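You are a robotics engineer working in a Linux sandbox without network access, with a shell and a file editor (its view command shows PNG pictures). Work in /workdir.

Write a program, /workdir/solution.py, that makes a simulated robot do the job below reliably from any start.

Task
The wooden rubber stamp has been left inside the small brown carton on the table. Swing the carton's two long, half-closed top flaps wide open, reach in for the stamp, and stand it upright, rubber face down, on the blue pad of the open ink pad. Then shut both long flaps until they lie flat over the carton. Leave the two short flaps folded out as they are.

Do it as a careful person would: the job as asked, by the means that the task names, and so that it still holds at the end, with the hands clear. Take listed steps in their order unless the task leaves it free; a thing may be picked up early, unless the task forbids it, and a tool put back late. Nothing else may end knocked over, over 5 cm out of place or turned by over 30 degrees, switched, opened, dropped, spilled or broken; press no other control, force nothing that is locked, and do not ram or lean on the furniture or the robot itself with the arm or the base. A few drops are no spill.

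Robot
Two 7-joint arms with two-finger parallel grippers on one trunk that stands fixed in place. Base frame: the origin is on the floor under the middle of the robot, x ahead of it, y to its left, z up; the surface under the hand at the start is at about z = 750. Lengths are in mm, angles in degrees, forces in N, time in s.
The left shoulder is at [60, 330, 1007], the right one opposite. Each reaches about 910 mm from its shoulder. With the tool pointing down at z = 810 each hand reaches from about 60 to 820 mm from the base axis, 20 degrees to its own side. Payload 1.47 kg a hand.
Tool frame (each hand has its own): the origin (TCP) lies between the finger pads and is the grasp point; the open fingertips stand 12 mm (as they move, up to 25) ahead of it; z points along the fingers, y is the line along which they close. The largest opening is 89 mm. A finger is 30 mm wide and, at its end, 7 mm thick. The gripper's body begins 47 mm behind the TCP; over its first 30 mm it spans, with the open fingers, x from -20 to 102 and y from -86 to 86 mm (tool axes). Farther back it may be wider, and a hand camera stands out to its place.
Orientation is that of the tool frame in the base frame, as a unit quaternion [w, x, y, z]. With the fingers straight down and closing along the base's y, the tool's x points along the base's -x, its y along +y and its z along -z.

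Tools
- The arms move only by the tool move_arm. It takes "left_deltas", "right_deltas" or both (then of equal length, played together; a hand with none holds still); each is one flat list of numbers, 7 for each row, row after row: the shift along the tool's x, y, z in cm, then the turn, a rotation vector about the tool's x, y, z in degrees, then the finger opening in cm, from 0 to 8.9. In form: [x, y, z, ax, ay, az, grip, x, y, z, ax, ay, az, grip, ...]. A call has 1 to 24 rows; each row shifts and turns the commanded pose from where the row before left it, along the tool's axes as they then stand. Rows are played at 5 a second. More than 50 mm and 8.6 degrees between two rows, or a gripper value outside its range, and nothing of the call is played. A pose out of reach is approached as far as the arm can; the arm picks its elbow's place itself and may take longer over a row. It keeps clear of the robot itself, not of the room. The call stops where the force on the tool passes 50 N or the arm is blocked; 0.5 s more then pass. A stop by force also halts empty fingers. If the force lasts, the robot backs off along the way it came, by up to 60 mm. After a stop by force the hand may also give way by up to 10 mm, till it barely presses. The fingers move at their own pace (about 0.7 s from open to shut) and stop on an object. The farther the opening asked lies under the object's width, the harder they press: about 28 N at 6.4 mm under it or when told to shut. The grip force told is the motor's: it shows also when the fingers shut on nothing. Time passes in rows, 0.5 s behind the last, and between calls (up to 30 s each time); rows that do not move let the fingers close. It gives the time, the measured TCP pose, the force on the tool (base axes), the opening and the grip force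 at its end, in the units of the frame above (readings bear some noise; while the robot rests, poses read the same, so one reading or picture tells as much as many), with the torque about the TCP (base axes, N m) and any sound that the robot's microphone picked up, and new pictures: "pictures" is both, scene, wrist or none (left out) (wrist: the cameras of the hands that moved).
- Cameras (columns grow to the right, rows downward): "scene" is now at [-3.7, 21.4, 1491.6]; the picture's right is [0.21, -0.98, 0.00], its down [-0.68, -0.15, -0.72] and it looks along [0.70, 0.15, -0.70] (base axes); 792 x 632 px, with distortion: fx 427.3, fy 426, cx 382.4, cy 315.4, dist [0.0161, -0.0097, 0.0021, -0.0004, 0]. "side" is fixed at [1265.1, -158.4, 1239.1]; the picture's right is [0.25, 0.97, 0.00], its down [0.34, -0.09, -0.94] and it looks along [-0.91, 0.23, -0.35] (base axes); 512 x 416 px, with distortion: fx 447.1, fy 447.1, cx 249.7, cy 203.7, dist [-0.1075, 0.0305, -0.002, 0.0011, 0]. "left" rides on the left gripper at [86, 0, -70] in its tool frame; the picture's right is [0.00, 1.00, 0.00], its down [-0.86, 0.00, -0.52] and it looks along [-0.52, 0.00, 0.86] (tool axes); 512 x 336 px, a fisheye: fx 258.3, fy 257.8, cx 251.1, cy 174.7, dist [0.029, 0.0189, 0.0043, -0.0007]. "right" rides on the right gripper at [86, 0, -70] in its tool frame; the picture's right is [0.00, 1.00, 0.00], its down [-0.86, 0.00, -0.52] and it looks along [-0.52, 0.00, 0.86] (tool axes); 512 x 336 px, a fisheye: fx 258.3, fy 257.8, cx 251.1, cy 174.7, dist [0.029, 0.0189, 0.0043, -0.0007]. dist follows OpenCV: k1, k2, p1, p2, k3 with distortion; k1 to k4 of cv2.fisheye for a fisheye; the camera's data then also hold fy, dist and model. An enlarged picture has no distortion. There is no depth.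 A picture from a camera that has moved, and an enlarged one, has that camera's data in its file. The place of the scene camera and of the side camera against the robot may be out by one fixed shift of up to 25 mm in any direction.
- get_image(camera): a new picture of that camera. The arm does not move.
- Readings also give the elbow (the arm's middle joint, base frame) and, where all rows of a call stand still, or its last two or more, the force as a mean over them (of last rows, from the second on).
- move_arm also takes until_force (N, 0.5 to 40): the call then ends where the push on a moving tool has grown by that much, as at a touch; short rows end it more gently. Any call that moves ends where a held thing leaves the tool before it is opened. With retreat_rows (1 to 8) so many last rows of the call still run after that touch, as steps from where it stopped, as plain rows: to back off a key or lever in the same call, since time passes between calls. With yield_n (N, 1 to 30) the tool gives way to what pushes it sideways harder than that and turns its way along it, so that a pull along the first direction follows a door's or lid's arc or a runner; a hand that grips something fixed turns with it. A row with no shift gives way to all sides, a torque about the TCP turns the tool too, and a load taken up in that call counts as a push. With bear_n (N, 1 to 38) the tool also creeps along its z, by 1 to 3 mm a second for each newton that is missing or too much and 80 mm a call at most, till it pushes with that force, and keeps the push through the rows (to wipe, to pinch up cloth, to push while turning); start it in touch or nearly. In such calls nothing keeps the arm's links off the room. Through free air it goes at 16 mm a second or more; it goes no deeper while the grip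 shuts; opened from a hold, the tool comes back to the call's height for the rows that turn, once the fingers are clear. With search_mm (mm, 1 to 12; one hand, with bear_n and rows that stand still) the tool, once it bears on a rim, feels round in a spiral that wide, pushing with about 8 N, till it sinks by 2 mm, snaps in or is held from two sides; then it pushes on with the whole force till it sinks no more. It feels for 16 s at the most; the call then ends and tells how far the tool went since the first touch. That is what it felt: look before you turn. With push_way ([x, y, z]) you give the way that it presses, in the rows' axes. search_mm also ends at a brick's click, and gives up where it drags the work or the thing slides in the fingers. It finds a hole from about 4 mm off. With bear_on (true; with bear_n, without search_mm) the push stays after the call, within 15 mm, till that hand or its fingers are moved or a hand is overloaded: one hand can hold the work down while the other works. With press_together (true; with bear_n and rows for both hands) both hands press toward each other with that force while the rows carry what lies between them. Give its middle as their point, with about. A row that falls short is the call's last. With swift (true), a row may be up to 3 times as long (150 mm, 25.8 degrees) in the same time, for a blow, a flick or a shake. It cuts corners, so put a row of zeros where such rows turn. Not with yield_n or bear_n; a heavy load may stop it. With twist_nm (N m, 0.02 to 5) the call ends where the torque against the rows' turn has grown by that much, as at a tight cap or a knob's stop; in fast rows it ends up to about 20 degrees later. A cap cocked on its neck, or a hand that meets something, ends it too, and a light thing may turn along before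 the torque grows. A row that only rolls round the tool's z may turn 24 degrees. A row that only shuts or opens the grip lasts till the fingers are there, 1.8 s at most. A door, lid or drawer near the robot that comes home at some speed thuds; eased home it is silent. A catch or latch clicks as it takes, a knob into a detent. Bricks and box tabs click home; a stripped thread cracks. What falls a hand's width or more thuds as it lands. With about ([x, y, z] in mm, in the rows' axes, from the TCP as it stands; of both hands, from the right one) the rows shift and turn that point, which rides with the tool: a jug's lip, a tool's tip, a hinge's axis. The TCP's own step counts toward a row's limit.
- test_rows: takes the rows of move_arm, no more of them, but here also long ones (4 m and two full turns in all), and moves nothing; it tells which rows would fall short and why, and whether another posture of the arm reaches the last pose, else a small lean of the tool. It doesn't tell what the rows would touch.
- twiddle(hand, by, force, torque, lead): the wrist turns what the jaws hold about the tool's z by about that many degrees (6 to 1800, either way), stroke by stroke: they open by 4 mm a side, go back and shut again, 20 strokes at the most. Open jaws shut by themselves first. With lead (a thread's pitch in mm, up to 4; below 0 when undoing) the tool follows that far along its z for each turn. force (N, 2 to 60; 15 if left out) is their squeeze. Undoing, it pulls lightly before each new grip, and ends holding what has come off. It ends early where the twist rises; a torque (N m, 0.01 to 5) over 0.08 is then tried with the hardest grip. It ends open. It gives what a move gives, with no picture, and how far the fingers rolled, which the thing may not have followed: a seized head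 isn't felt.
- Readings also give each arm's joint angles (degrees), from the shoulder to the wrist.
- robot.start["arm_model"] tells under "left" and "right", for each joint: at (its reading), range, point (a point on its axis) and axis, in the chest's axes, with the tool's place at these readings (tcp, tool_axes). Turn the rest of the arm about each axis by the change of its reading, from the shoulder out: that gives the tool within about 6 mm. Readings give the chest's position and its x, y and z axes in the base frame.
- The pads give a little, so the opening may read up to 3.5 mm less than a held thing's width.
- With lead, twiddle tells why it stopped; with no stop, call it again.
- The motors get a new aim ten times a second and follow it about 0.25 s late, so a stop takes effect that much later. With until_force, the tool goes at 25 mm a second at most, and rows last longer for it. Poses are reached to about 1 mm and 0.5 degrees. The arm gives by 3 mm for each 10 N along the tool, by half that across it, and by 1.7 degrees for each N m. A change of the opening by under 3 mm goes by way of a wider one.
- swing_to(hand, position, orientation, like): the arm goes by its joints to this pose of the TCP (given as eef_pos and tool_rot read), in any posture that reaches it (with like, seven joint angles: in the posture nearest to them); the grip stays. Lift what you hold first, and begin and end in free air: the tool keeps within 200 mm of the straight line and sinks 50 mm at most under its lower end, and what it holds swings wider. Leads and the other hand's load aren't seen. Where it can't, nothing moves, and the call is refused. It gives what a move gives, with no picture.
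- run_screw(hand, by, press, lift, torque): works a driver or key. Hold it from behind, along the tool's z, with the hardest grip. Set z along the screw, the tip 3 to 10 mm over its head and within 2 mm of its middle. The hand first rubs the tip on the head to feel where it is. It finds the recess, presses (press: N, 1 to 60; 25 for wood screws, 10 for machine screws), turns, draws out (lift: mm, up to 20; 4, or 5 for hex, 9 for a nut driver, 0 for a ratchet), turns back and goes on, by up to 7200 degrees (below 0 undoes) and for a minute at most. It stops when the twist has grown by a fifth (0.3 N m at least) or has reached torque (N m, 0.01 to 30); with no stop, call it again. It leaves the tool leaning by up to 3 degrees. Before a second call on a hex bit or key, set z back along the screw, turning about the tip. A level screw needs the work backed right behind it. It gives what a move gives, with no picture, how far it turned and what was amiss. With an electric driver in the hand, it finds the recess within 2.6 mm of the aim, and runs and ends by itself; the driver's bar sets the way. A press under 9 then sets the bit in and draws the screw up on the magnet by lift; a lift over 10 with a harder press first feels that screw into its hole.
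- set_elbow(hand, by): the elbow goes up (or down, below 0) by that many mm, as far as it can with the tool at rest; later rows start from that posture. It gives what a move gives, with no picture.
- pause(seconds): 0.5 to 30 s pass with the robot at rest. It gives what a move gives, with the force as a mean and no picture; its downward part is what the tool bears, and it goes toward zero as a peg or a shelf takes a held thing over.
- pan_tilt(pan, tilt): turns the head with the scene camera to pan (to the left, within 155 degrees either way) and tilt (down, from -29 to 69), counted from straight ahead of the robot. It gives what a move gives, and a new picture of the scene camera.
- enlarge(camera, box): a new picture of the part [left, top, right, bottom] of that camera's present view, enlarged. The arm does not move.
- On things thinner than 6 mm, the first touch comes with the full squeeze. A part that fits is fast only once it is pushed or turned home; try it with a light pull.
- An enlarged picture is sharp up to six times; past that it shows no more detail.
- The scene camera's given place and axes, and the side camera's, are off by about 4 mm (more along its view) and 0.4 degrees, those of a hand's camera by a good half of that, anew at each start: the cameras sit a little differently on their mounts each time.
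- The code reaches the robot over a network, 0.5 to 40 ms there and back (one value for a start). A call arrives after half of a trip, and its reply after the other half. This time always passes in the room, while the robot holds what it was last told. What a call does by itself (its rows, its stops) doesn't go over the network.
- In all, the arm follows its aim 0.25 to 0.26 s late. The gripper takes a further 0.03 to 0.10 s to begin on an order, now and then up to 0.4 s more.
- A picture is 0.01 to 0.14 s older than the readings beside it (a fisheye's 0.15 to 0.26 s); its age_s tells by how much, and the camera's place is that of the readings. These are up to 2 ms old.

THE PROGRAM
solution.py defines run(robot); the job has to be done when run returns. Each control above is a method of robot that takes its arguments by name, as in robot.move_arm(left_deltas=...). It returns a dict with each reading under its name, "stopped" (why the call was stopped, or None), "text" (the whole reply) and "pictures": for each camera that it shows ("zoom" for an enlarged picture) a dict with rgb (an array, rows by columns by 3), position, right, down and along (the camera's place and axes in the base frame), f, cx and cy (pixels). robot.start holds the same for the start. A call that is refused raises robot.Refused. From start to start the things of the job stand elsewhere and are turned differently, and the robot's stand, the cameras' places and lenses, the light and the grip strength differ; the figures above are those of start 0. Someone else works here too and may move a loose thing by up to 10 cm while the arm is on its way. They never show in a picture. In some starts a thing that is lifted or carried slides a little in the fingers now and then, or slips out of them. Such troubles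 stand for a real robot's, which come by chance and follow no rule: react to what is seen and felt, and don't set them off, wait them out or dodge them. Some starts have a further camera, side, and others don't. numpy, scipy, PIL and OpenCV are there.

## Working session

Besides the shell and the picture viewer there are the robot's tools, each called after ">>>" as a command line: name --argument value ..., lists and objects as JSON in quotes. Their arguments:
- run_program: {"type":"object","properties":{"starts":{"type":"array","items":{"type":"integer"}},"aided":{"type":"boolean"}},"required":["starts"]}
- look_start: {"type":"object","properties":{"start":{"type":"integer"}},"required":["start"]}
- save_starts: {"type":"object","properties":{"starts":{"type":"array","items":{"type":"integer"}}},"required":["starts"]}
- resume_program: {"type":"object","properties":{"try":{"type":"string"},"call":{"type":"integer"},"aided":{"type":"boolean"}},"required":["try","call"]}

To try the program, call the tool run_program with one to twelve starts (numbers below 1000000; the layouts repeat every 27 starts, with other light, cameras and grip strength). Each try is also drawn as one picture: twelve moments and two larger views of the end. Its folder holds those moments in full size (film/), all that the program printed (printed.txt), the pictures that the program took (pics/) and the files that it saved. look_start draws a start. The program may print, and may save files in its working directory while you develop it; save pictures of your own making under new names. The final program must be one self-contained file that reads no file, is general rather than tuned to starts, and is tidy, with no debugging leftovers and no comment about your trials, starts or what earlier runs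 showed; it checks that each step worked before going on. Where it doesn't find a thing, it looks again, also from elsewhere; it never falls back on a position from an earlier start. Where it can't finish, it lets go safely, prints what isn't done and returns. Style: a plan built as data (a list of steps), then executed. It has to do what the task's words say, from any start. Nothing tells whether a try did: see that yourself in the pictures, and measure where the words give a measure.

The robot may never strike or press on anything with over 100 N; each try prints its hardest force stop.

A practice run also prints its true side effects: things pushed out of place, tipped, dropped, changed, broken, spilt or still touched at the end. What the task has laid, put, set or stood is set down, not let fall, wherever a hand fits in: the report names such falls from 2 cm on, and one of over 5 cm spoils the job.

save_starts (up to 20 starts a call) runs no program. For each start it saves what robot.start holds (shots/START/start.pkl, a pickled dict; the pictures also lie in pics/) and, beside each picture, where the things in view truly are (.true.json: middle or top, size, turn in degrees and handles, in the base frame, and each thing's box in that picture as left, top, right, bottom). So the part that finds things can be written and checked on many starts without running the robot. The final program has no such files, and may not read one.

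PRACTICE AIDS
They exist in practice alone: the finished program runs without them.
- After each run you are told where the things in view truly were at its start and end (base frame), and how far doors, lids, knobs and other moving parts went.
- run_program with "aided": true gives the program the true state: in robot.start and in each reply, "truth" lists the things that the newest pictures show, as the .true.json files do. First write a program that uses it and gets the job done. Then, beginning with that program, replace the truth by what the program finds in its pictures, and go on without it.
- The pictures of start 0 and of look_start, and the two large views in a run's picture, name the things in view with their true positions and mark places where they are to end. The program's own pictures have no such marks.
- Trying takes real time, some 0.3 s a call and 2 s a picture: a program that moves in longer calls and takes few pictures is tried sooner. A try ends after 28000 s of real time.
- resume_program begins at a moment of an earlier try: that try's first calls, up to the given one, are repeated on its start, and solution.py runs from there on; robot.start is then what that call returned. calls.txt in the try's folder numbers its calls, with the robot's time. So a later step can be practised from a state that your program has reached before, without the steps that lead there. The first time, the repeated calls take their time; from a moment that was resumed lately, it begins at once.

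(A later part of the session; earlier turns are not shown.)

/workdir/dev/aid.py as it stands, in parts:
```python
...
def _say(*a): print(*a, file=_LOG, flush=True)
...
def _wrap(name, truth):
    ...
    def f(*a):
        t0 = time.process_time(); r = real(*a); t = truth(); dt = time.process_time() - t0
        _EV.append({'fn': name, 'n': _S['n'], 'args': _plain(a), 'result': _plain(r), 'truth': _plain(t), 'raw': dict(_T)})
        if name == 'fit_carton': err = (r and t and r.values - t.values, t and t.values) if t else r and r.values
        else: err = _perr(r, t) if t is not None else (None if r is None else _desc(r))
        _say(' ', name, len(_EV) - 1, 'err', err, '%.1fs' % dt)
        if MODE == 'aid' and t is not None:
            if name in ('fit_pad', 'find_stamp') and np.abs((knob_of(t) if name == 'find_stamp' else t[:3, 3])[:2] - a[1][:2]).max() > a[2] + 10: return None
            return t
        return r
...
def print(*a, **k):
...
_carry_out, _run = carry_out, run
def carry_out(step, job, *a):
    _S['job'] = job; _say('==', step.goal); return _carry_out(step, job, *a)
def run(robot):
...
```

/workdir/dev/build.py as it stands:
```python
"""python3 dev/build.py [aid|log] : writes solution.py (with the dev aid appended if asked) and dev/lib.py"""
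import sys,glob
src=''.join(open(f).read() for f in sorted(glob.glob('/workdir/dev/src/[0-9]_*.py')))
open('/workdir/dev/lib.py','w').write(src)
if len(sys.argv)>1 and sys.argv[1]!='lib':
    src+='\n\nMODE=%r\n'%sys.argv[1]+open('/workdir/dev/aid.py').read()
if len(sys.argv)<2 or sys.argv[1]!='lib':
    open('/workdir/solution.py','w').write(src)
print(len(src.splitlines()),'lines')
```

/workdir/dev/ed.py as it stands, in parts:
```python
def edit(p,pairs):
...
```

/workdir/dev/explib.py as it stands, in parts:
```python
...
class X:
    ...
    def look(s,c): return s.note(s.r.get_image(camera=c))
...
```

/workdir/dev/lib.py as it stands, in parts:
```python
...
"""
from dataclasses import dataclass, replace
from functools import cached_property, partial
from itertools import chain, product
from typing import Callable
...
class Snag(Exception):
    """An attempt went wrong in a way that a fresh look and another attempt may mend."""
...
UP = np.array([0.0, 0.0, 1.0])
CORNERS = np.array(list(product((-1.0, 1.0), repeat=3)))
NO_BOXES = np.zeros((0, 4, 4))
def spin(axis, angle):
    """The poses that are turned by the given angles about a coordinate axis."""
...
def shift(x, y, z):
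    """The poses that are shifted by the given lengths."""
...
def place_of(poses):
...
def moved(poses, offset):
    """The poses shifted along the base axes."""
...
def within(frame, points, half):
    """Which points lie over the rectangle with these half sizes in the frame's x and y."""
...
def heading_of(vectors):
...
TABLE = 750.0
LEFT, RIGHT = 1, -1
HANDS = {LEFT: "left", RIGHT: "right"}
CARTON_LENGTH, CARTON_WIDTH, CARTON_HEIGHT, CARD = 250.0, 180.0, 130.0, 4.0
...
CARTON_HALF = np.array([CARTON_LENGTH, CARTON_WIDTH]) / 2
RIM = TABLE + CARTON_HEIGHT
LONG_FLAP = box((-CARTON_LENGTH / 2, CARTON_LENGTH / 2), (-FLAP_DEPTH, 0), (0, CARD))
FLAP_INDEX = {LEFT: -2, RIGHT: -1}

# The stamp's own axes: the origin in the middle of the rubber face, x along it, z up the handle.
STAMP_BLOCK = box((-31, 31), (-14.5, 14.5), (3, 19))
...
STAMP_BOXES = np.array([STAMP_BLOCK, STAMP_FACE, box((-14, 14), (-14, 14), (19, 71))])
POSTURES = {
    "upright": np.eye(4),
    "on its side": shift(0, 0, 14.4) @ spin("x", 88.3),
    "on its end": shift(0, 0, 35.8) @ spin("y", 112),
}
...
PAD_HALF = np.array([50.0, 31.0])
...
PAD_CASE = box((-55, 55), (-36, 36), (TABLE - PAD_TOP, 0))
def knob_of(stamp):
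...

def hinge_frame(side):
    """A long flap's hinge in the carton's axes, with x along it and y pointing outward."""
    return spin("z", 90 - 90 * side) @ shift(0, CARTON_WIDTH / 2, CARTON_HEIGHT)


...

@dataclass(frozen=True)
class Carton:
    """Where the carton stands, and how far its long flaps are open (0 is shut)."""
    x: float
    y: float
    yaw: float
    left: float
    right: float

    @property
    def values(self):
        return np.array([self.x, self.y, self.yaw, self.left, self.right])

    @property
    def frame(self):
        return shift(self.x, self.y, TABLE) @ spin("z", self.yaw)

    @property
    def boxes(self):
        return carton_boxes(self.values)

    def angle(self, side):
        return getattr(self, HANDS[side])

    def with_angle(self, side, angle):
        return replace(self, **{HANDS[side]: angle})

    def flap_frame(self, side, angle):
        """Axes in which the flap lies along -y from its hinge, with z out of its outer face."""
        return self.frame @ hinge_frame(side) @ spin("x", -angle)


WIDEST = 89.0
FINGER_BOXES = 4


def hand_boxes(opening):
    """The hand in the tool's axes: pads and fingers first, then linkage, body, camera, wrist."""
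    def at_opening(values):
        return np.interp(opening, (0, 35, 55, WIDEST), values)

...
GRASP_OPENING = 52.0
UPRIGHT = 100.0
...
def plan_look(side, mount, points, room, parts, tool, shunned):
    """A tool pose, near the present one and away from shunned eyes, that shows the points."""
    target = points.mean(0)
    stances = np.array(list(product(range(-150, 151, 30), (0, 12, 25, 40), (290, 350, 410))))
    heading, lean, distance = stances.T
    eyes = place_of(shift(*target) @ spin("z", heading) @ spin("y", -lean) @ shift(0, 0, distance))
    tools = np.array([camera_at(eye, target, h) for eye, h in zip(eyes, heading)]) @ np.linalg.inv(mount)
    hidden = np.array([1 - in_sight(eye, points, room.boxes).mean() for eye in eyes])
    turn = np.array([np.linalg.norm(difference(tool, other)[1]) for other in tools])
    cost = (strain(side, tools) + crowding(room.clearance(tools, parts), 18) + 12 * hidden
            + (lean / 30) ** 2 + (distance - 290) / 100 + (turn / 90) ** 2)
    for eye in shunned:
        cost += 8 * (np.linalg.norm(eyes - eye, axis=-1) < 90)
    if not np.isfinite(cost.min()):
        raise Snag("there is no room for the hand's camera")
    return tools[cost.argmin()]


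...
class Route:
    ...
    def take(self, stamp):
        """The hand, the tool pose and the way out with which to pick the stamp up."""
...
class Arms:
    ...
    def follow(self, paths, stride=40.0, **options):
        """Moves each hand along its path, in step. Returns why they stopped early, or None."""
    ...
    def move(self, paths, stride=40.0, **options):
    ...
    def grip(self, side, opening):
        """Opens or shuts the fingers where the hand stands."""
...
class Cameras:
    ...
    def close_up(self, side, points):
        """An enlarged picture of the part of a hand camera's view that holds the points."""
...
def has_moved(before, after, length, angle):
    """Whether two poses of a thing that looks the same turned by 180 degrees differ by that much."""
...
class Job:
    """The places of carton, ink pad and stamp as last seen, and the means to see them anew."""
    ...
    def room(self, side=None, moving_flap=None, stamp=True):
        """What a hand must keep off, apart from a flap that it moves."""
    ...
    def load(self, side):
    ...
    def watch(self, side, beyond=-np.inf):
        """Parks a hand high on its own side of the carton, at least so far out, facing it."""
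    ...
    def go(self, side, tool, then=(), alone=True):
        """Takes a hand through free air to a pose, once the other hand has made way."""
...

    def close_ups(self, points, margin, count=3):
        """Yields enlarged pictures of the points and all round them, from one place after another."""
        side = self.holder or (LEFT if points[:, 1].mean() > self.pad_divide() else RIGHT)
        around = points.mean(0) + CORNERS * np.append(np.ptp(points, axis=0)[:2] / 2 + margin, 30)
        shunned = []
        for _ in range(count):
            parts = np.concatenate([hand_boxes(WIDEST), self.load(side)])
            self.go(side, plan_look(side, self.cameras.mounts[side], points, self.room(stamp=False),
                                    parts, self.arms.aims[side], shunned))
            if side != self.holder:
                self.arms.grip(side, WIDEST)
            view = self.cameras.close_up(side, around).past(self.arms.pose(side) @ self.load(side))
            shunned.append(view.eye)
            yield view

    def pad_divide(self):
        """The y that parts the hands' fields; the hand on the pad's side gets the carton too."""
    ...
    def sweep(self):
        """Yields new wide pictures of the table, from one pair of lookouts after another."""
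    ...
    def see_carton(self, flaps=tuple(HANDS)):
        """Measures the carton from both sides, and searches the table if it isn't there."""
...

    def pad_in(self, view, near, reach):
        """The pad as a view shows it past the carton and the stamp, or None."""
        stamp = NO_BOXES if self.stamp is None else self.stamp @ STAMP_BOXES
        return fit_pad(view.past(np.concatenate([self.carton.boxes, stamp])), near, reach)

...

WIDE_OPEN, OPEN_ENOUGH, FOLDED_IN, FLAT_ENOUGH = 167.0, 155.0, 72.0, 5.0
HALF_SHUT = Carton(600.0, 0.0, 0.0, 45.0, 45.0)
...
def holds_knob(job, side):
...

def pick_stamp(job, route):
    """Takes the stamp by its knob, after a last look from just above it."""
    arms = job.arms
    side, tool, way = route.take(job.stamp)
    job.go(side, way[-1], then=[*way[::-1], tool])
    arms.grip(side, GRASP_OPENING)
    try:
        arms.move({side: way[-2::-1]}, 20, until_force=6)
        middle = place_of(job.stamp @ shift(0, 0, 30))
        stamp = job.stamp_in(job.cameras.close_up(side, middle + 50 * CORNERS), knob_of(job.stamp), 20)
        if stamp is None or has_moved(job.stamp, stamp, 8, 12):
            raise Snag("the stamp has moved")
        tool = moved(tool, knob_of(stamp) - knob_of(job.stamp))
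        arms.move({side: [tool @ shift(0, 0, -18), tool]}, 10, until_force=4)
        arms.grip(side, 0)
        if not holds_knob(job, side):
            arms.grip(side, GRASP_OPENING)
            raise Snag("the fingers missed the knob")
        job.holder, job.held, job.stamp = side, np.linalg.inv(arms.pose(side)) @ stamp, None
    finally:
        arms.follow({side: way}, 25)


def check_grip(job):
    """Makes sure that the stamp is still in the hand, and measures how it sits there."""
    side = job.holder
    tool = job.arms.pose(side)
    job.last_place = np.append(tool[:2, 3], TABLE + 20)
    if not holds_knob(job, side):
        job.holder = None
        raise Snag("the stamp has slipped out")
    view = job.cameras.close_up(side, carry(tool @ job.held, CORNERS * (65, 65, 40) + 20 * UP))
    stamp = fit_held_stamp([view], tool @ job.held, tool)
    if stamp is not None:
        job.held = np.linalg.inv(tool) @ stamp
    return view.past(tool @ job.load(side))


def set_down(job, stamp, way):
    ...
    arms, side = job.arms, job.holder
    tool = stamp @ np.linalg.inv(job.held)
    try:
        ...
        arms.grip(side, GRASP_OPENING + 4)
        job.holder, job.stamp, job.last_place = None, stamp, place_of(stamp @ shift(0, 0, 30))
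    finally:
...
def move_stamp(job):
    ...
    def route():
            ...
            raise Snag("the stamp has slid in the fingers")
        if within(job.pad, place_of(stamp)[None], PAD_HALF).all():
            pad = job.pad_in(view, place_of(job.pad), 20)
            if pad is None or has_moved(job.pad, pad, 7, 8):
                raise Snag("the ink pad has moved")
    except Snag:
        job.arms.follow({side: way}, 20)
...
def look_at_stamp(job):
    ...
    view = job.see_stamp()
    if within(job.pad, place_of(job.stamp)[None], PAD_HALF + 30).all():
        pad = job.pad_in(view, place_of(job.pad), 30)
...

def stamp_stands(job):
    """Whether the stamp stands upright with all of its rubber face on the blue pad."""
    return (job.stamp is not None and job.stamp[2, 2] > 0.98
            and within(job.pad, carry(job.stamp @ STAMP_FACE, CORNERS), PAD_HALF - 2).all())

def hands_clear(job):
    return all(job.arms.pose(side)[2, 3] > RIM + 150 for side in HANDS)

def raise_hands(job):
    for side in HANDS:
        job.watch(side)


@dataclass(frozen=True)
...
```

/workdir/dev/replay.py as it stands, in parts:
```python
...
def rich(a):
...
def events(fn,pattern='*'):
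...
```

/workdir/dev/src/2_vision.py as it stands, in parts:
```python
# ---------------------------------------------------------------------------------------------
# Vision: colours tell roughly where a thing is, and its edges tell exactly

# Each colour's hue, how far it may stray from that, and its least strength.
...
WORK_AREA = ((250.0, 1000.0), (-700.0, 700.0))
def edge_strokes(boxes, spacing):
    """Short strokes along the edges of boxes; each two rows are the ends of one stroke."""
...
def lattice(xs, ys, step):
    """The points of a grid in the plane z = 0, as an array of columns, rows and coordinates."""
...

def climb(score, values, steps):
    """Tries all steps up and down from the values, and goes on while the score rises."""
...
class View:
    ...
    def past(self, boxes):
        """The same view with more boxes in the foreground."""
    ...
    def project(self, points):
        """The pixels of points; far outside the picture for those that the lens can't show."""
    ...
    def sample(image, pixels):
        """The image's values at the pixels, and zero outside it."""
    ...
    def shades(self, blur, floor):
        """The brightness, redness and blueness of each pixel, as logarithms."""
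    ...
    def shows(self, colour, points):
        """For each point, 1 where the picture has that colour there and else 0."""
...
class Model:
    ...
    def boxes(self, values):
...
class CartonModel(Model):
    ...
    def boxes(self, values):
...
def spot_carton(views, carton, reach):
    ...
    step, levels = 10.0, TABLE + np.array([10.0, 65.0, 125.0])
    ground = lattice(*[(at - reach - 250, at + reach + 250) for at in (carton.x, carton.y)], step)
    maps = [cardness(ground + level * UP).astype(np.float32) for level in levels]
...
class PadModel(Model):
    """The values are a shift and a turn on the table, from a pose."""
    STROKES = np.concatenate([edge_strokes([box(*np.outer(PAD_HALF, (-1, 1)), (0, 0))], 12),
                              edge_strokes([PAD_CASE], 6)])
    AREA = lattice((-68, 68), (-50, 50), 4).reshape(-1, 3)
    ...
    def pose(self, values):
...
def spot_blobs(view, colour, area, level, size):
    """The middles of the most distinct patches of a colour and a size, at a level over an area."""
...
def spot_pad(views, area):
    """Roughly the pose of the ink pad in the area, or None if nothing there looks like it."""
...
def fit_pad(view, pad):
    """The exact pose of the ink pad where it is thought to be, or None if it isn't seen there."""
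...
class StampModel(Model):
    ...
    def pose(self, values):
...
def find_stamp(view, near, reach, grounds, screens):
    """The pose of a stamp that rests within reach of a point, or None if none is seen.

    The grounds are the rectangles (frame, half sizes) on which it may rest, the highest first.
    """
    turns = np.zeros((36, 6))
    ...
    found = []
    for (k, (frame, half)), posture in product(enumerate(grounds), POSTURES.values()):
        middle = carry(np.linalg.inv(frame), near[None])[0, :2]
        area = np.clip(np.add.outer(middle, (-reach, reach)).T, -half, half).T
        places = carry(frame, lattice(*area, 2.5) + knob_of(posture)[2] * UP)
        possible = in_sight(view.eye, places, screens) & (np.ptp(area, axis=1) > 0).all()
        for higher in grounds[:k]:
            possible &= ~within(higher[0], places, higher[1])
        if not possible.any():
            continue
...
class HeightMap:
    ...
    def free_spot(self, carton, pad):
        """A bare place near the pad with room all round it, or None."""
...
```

```bash
cd /workdir/dev && cat > /tmp/c.py <<'E'
from replay import *
for tag,e in events('find_stamp','0[01][019]*'):
    a=rich(e['args']); t=e['truth']; v=a[0]
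    sh=v.shades(1.0,4)
    out=[]
    for p in (knob_of(t), place_of(t@shift(24,0,19))):
        s=v.sample(sh,v.project(p+lattice((-4,4),(-4,4),2).reshape(-1,3))).mean(0)
        out.append('b%.1f h%.0f s%.2f'%(s[0],heading_of(s[1:]),np.linalg.norm(s[1:])))
    print(tag,out)
E
PYTHONPATH=. python3 /tmp/c.py; cat ../shots/0/pics/000_scene.true.json | head -c 2500
```

```text
{"time_s": 0.0, "things": [{"name": "small carton front flap", "centre": [650.0, -149.0, 911.0], "handles": [[650.0, -125.0, 935.0]], "moves": "turns", "axis": [1.0, 0.0, 0.0], "pivot": [650.0, -180.0, 880.0], "now": 42.0, "shut_open": [0.0, 170.0], "box": [521, 257, 556, 370]}, {"name": "small carton back flap", "centre": [650.0, -31.0, 911.0], "handles": [[650.0, -55.0, 935.0]], "moves": "turns", "axis": [-1.0, 0.0, 0.0], "pivot": [650.0, 0.0, 880.0], "now": 42.0, "shut_open": [0.0, 170.0], "box": [451, 253, 497, 354]}, {"name": "rubber stamp", "centre": [650.0, -90.0, 790.0], "size": [62.0, 32.0, 72.0], "yaw": -90.0, "tilt": 0, "foot_top_z": [754.0, 826.0], "handles": [[650.0, -90.0, 810.0]], "box": [478, 331, 507, 362]}, {"name": "ink pad", "top": [663.0, 356.0, 764.0], "size": [96.0, 58.0], "yaw": 11.0}, {"name": "small carton left flap", "centre": [485.0, -90.0, 880.0], "handles": [[447.0, -90.0, 884.0]], "moves": "turns", "axis": [0.0, -1.0, 0.0], "pivot": [525.0, -90.0, 875.0], "now": 170.0, "shut_open": [0.0, 170.0], "box": [453, 357, 554, 404]}, {"name": "wire nippers", "centre": [420.0, 235.0, 754.0], "size": [128.0, 25.0, 9.0], "yaw": -94.0, "tilt": 0, "foot_top_z": [750.0, 759.0], "box": [291, 405, 351, 429]}, {"name": "blue nipper grip", "centre": [454.0, 230.0, 754.0], "moves": "turns", "axis": [0.0, 0.0, 1.0], "pivot": [428.0, 278.0, 754.0], "now": 22.0, "shut_open": [22.0, 0.0], "box":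 [291, 399, 355, 414]}, {"name": "top blue notebook cover", "centre": [456.0, 463.0, 912.0], "handles": [[453.0, 513.0, 912.0]], "moves": "turns", "axis": [1.0, 0.06, 0.0], "pivot": [459.0, 413.0, 910.0], "now": -0.0, "shut_open": [0.0, 178.0], "box": [152, 302, 241, 367]}, {"name": "notebook", "centre": [453.0, 457.0, 903.0], "size": [104.0, 150.0, 7.0], "yaw": -87.0, "tilt": 1, "foot_top_z": [899.0, 907.0], "box": [155, 311, 243, 372]}, {"name": "notebook", "centre": [456.0, 461.0, 909.0], "size": [104.0, 150.0, 6.0], "yaw": -86.0, "tilt": 1, "foot_top_z": [905.0, 913.0], "box": [153, 307, 241, 369]}, {"name": "notebook", "centre": [448.0, 455.0, 896.0], "size": [104.0, 150.0, 7.0], "yaw": -86.0, "tilt": 1, "foot_top_z": [892.0, 900.0], "box": [157, 315, 244, 377]}, {"name": "notebook", "centre": [451.0, 450.0, 890.0], "size": [104.0, 150.0, 7.0], "yaw": -86.0, "tilt": 1, "foot_top_z": [886.0, 894.0], "box": [162, 316, 247, 379]}, {"name": "notebook", "centre": [451.0, 448.0, 883.0], "size": [104.0, 150.0, 7.0], "yaw": -85.0, "tilt": 1, "foot_top_z": [879.0Traceback (most recent call last):
  File "/tmp/c.py", line 1, in <module>
    from replay import *
  File "/workdir/dev/replay.py", line 3, in <module>
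    import lib
  File "/workdir/dev/lib.py", line 11, in <module>
    import cv2
ModuleNotFoundError: No module named 'cv2'
```

```bash
cd /workdir/dev && cp /tmp/c.py t_c.py && python3 t_c.py
```

```text
009_start0:8 ['b4.3 h-56 s0.48', 'b4.7 h-55 s0.40']
009_start0:9 ['b3.7 h-54 s0.68', 'b4.8 h-52 s0.33']
009_start0:13 ['b4.8 h-57 s0.41', 'b4.9 h-56 s0.35']
009_start0:23 ['b4.8 h-55 s0.43', 'b4.9 h-56 s0.38']
009_start16:8 ['b4.4 h-57 s0.41', 'b4.8 h-57 s0.36']
009_start16:9 ['b3.8 h-55 s0.61', 'b4.9 h-55 s0.30']
009_start16:12 ['b4.9 h-57 s0.36', 'b5.1 h-53 s0.30']
009_start16:13 ['b3.8 h-49 s0.42', 'b4.7 h-42 s0.31']
009_start16:17 ['b4.6 h-51 s0.34', 'b4.9 h-59 s0.36']
009_start16:27 ['b4.7 h-55 s0.36', 'b4.9 h-57 s0.29']
011_start15:8 ['b4.3 h-59 s0.52', 'b4.7 h-61 s0.43']
011_start15:9 ['b3.7 h-57 s0.70', 'b4.8 h-59 s0.37']
011_start15:12 ['b4.6 h-58 s0.45', 'b4.8 h-54 s0.42']
011_start15:13 ['b4.5 h-58 s0.45', 'b4.8 h-49 s0.42']
011_start15:17 ['b4.6 h-59 s0.46', 'b3.8 h-48 s0.39']
011_start15:28 ['b4.7 h-60 s0.47', 'b4.9 h-60 s0.37']
011_start20:8 ['b4.5 h-58 s0.55', 'b4.8 h-60 s0.50']
011_start20:9 ['b4.1 h-57 s0.66', 'b5.0 h-58 s0.45']
011_start20:13 ['b4.9 h-57 s0.49', 'b4.7 h-56 s0.52']
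011_start20:24 ['b5.0 h-57 s0.49', 'b4.7 h-55 s0.52']
011_start3:8 ['b4.4 h-54 s0.55', 'b4.7 h-54 s0.51']
011_start3:9 ['b4.7 h-52 s0.50', 'b4.9 h-55 s0.51']
011_start3:13 ['b5.0 h-54 s0.48', 'b4.6 h-48 s0.47']
011_start3:24 ['b4.9 h-53 s0.48', 'b4.8 h-53 s0.48']
011_start9:8 ['b4.6 h-57 s0.41', 'b4.9 h-58 s0.37']
011_start9:9 ['b3.8 h-56 s0.60', 'b4.9 h-56 s0.33']
011_start9:12 ['b4.9 h-59 s0.38', 'b4.9 h-53 s0.37']
011_start9:13 ['b4.3 h-54 s0.39', 'b4.7 h-51 s0.38']
011_start9:17 ['b4.9 h-57 s0.38', 'b4.3 h-53 s0.41']
011_start9:28 ['b4.9 h-58 s0.39', 'b4.9 h-58 s0.35']
```

```bash
cd /workdir/dev && sed -i 's/"card"/"brown"/g' src/2_vision.py && cat > /tmp/e.py <<'E'
import sys; sys.path.insert(0,'/workdir/dev')
from ed import edit
edit('2_vision.py',[
('''(0, 0))], 12),
                              edge_strokes([PAD_CASE], 6)])''','''(0, 0))], 6),
                              edge_strokes([PAD_CASE], 8)])'''),
('''    The grounds are the rectangles (frame, half sizes) on which it may rest, the highest first.
''','''    The grounds are the rectangles (frame, half sizes) on which it may rest.
'''),
('''    for (k, (frame, half)), posture in product(enumerate(grounds), POSTURES.values()):
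''','''    for (frame, half), posture in product(grounds, POSTURES.values()):
'''),
('''        for higher in grounds[:k]:
            possible &= ~within(higher[0], places, higher[1])
''','''        possible &= view.shows("brown", places) > 0.5
        for cover, size in grounds:
            if 0 < cover[2, 3] - frame[2, 3] < 30:
                possible &= ~within(cover, places, size)
'''),
])
edit('5_steps.py',[
(('    def pad_in','\n\n# ------'),'''    def pad_in(self, view, pad):
        """The pad as a view shows it at about that pose, past carton and stamp, or None."""
        stamp = NO_BOXES if self.stamp is None else self.stamp @ STAMP_BOXES
        return fit_pad(view.past(np.concatenate([self.carton.boxes, stamp])), pad)

    def pad_stayed(self, view):
        pad = self.pad_in(view, self.pad)
        return pad is not None and not has_moved(self.pad, pad, 7, 8)

    def see_pad(self):
        """Measures the pad from close by: where it was, else wherever something like it shows."""
        def leads():
            yield self.pad
            for views in chain([self.overviews] if self.pad is None else [], self.sweep()):
                yield spot_pad([view.past(self.carton.boxes) for view in views], WORK_AREA)

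        for lead in (lead for lead in leads() if lead is not None):
            for view in self.close_ups(place_of(lead), (40, 40), 120):
                pad = self.pad_in(view, lead)
                if pad is None or has_moved(lead, pad, 7, 8):
                    pad = spot_pad([view.past(self.carton.boxes)], square_round(lead[:2, 3], 130))
                    pad = None if pad is None else self.pad_in(view, pad)
                if pad is not None:
                    self.pad = pad
                    return
        raise Snag("the ink pad isn't seen")

    def stamp_in(self, view, near, reach):
        """The resting stamp as a view shows it, or None."""
        grounds = [(self.pad, PAD_HALF + 5), (shift(0, 0, TABLE), np.array([np.inf, np.inf])),
                   *self.carton.grounds]
        return find_stamp(view, near, reach, grounds, self.carton.boxes)

    def see_stamp(self):
        """Measures the stamp from close by: where it was last, in the carton, else on the table."""
        def leads():
            if self.last_place is not None:
                yield self.last_place, 60
            yield np.array([self.carton.x, self.carton.y, TABLE + 30]), 125
            self.see_carton()
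            visited = []
            for view in chain.from_iterable(self.sweep()):
                for blob in spot_blobs(view.past(self.carton.boxes), "brown", WORK_AREA,
                                       TABLE + 20, 45):
                    if all(np.linalg.norm(blob - other) > 45 for other in visited):
                        visited.append(blob)
                        yield blob, 70

        self.stamp = None
        for lead, reach in leads():
            for view in self.close_ups(lead, (reach / 2, 30), reach / 2 + 20):
                self.stamp = self.stamp_in(view, lead, reach)
                if self.stamp is not None:
                    self.last_place = middle_of(self.stamp)
                    return view
        raise Snag("the stamp isn't seen")
'''),
(('    def close_ups','        shunned = []'),'''    def close_ups(self, middle, half, margin):
        """Yields enlarged pictures of a patch and a margin round it, from two places in turn."""
        side = self.holder or (LEFT if middle[1] > self.pad_divide() else RIGHT)
        points = middle + lattice(*np.outer(half, (-1, 1)), 15).reshape(-1, 3)
        around = middle + CORNERS * (half[0] + margin, half[1] + margin, 30)
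'''),
('''        for _ in range(count):
            parts = np.concatenate([hand_boxes(WIDEST), self.load(side)])
            self.go(side, plan_look(side, self.cameras.mounts[side], points, self.room(stamp=False),
                                    parts, self.arms.aims[side], shunned))
''','''        for _ in range(2):
            parts = np.concatenate([hand_boxes(WIDEST), self.load(side)])
            tool = plan_look(side, self.cameras.mounts[side], points, self.room(stamp=False),
                             parts, self.arms.aims[side], shunned)
            if tool is None:
                return
            self.go(side, tool)
'''),
(('def pick_stamp','def check_grip'),'''def pick_stamp(job, route):
    """Takes the stamp by its knob, and makes sure on the way down that it is still there."""
    def look_again():
        view = job.cameras.close_up(side, middle_of(job.stamp) + 50 * CORNERS)
        stamp = job.stamp_in(view, knob_of(job.stamp), 20)
        if stamp is None or has_moved(job.stamp, stamp, 8, 12):
            raise Snag("the stamp has moved")
        return stamp

    arms = job.arms
    side, tool, way = route.take(job.stamp)
    job.go(side, way[-1], then=[*way[::-1], tool])
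    arms.grip(side, GRASP_OPENING)
    look_again()
    try:
        arms.move({side: way[-2::-1]}, 20, until_force=6)
        stamp = look_again()
        tool = moved(tool, knob_of(stamp) - knob_of(job.stamp))
        arms.move({side: [tool @ shift(0, 0, -18), tool]}, 10, until_force=4)
        arms.grip(side, 0)
        if not holds_knob(job, side):
            arms.grip(side, GRASP_OPENING)
            raise Snag("the fingers missed the knob")
        job.holder, job.held, job.stamp = side, np.linalg.inv(arms.pose(side)) @ stamp, None
    finally:
        arms.follow({side: way}, 25)


'''),
('''None, stamp, place_of(stamp @ shift(0, 0, 30))''','''None, stamp, middle_of(stamp)'''),
('''        if within(job.pad, place_of(stamp)[None], PAD_HALF).all():
            pad = job.pad_in(view, place_of(job.pad), 20)
            if pad is None or has_moved(job.pad, pad, 7, 8):
                raise Snag("the ink pad has moved")
''','''        if within(job.pad, place_of(stamp)[None], PAD_HALF).all() and not job.pad_stayed(view):
            raise Snag("the ink pad has moved")
'''),
(('    if within(job.pad, place_of(job.stamp)[None], PAD_HALF + 30)','\n\ndef stamp_stands'),'''    outside = not within(job.carton.frame, place_of(job.stamp)[None], CARTON_HALF).all()
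    if outside and not job.pad_stayed(view):
        job.see_pad()
'''),
('''def hands_clear''','''def let_go(job):
    """Lowers the held stamp until it bears, on a free spot if there is one, and leaves it there."""
    arms, side = job.arms, job.holder
    spot = job.heights.free_spot(job.carton, job.pad)
    if spot is not None:
        with suppress(Snag):
            aside = spot - middle_of(arms.aims[side] @ job.held)[:2]
            job.go(side, moved(arms.aims[side], (*aside, 0)))
    above = arms.aims[side]
    arms.follow({side: [moved(above, (TABLE - above[2, 3]) * UP)]}, 10, until_force=3)
    arms.grip(side, GRASP_OPENING)
    job.holder = None
    arms.move({side: [above]}, 20)


def hands_clear'''),
('''def raise_hands(job):
    for side in HANDS:
        job.watch(side)
''','''def raise_hands(job):
    for side in HANDS:
        hand = job.arms.aims[side]
        job.arms.move({side: [moved(hand, max(0, RIM + 170 - hand[2, 3]) * UP)]})
'''),
(('@dataclass(frozen=True)\nclass Step',None),'''@dataclass(frozen=True)
class Step:
    """A goal: look, and while the goal isn't met, act and look again."""
    goal: str
    met: Callable
    act: Callable
    look: Callable = None
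    attempts: int = 5


def flap_opening(flap):
    return Step(f"open the {HANDS[flap]} long flap",
                lambda job: job.carton.angle(flap) >= OPEN_ENOUGH,
                partial(swing_flaps, flaps=[flap], goal=WIDE_OPEN), Job.see_carton)


def flap_shutting(flap):
    return Step(f"shut the {HANDS[flap]} long flap",
                lambda job: job.carton.angle(flap) <= FLAT_ENOUGH,
                partial(swing_flaps, flaps=[flap], goal=0.0), Job.see_carton)


PLAN = [
    Step("find the carton and the ink pad", lambda job: job.heights.bare.any(), survey),
    flap_opening(RIGHT),
    flap_opening(LEFT),
    Step("stand the stamp on the ink pad", stamp_stands, move_stamp, look_at_stamp, attempts=12),
    Step("fold both long flaps in", lambda job: max(job.carton.left, job.carton.right) < UPRIGHT,
         raise_flaps, Job.see_carton),
    flap_shutting(LEFT),
    flap_shutting(RIGHT),
    Step("leave the stamp standing on the ink pad", stamp_stands, move_stamp, look_at_stamp),
]
WIND_UP = [
    Step("let go of the stamp", lambda job: not job.holder, let_go),
    Step("take the hands clear", hands_clear, raise_hands),
]


def carry_out(step, job, setbacks):
    """Works at a step until its goal is met, and tells whether it is."""
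    for attempt in range(step.attempts + 1):
        try:
            if step.look:
                step.look(job)
            if step.met(job):
                return True
            if attempt < step.attempts:
                step.act(job)
        except setbacks as setback:
            print(f"{step.goal}: {setback}")
    return False


def run(robot):
    succeeds = partial(carry_out, job=Job(robot), setbacks=(Snag, robot.Refused))
    undone = list(dropwhile(succeeds, PLAN))
    undone += [step for step in WIND_UP if not succeeds(step)]
    print(f"Not done: {'; '.join(step.goal for step in undone)}." if undone else "Done.")
'''),
('''FLAT_ENOUGH = 167.0, 155.0, 72.0, 5.0''','''FLAT_ENOUGH = 167.0, 155.0, 72.0, 5.0'''),
])
edit('3_planning.py',[
('''    if not np.isfinite(cost.min()):
        raise Snag("there is no room for the hand's camera")
    return tools[cost.argmin()]''','''    return tools[cost.argmin()] if np.isfinite(cost.min()) else None'''),
('''    """A tool pose, near the present one and away from shunned eyes, that shows the points."""''',
 '''    """A pose near the tool's, away from shunned eyes, whose camera shows the points, or None."""'''),
])
edit('2_vision.py',[
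('''def climb(''','''def square_round(middle, reach):
    return np.add.outer(middle, (-reach, reach))


def climb('''),
('''np.clip(np.add.outer(middle, (-reach, reach)).T, -half, half).T''','''np.clip(square_round(middle, reach).T, -half, half).T'''),
('''lattice(*[(at - reach - 250, at + reach + 250) for at in (carton.x, carton.y)], step)''','''lattice(*square_round((carton.x, carton.y), reach + 250), step)'''),
])
edit('1_shapes.py',[
('''from dataclasses''','''from contextlib import suppress
from dataclasses'''),
('import chain, product','import chain, dropwhile, product'),
('''def hinge_frame''','''def middle_of(stamp):
    return place_of(stamp @ shift(0, 0, 30))


def hinge_frame'''),
('''    def angle(self, side):''','''    @property
    def grounds(self):
        """The floor and the open flaps, as rectangles (frame, half sizes) that can bear a thing."""
        grounds = [(self.frame @ shift(0, 0, CARD), CARTON_HALF)]
        for slab in self.boxes[SLAB_INDICES]:
            half = np.linalg.norm(slab[:3, :3], axis=0)
            underside = slab @ np.diag([*1 / half, 1]) @ spin("x", 180) @ shift(0, 0, half[2])
            if underside[2, 2] > 0.9:
                grounds.append((underside, half[:2]))
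        return grounds

    def angle(self, side):'''),
('''FLAP_INDEX = {LEFT: -2, RIGHT: -1}
''','''FLAP_INDEX = {LEFT: -2, RIGHT: -1}
SLAB_INDICES = [3, 6, -2, -1]
'''),
])
edit('/workdir/dev/aid.py',[
('''            if name in ('fit_pad', 'find_stamp') and np.abs((knob_of(t) if name == 'find_stamp' else t[:3, 3])[:2] - a[1][:2]).max() > a[2] + 10: return None''',
'''            if name == 'find_stamp' and np.abs(knob_of(t)[:2] - a[1][:2]).max() > a[2] + 10: return None'''),
('''def carry_out(step, job, *a):
    _S['job'] = job; _say('==', step.goal); return _carry_out(step, job, *a)''','''def carry_out(step, job, **a):
    _S['job'] = job; _say('==', step.goal); return _carry_out(step, job, **a)'''),
])
E
python3 /tmp/e.py && python3 build.py log && python3 -c "
from lib import *
np.set_printoptions(precision=2,suppress=True)
for f,h in Carton(600,0,0,167,42).grounds: print(f[:3,3],f[:3,2],h)" && timeout 500 python3 t_plan.py 0 15 16
```

```text
1633 lines
[600.   0. 754.] [0. 0. 1.] [125.  90.]
[764.39  -0.   881.95] [-0.17 -0.    0.98] [40. 86.]
[435.61   0.   881.95] [0.17 0.   0.98] [40. 86.]
[600.   132.87 889.9 ] [ 0.   -0.22  0.97] [125.  44.]Traceback (most recent call last):
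  File "/workdir/dev/t_plan.py", line 5, in <module>
    cams,carton,pad=load(s)
                    ~~~~^^^
  File "/workdir/dev/t_start.py", line 8, in load
    r=R(); r.start=pickle.load(open(f'shots/{s}/start.pkl','rb')); arms=Arms(r); cams=Cameras(r,arms)
                               ~~~~^^^^^^^^^^^^^^^^^^^^^^^^^^^^^
FileNotFoundError: [Errno 2] No such file or directory: 'shots/0/start.pkl'
```

```bash
cd /workdir && timeout 500 python3 dev/t_plan.py 0 15 16 && python3 dev/build.py log
```

```text
0 r h0 t25 2.5|l h0 t35 0.4|[l h0 t29 c11-> h-79 t29 c25  ask-0]|l h-75 t54 1.6|r h75 t54 2.2|l h0 t35 0.3|r h0 t35 0.1|1.0 1.9 2.7
15 r h0 t25 2.5|l h0 t35 0.4|[l h0 t29 c11-> h29 t29 c25  ask25]|[l h-50 t40 c25-> h-75 t40 c14 back ask0]|l h-75 t54 1.9|r h75 t54 2.2|l h0 t35 0.3|r h0 t35 0.1|1.0 4.7 2.8
16 r h0 t25 2.5|l h0 t35 0.4|[l h0 t29 c11-> h0 t29 c25  ask-71]|[l h19 t50 c25-> h-89 t50 c20 back ask0]|l h-75 t54 1.6|r h75 t54 2.2|l h0 t35 0.3|r h0 t35 0.1|1.0 4.9 2.8
1633 lines
```

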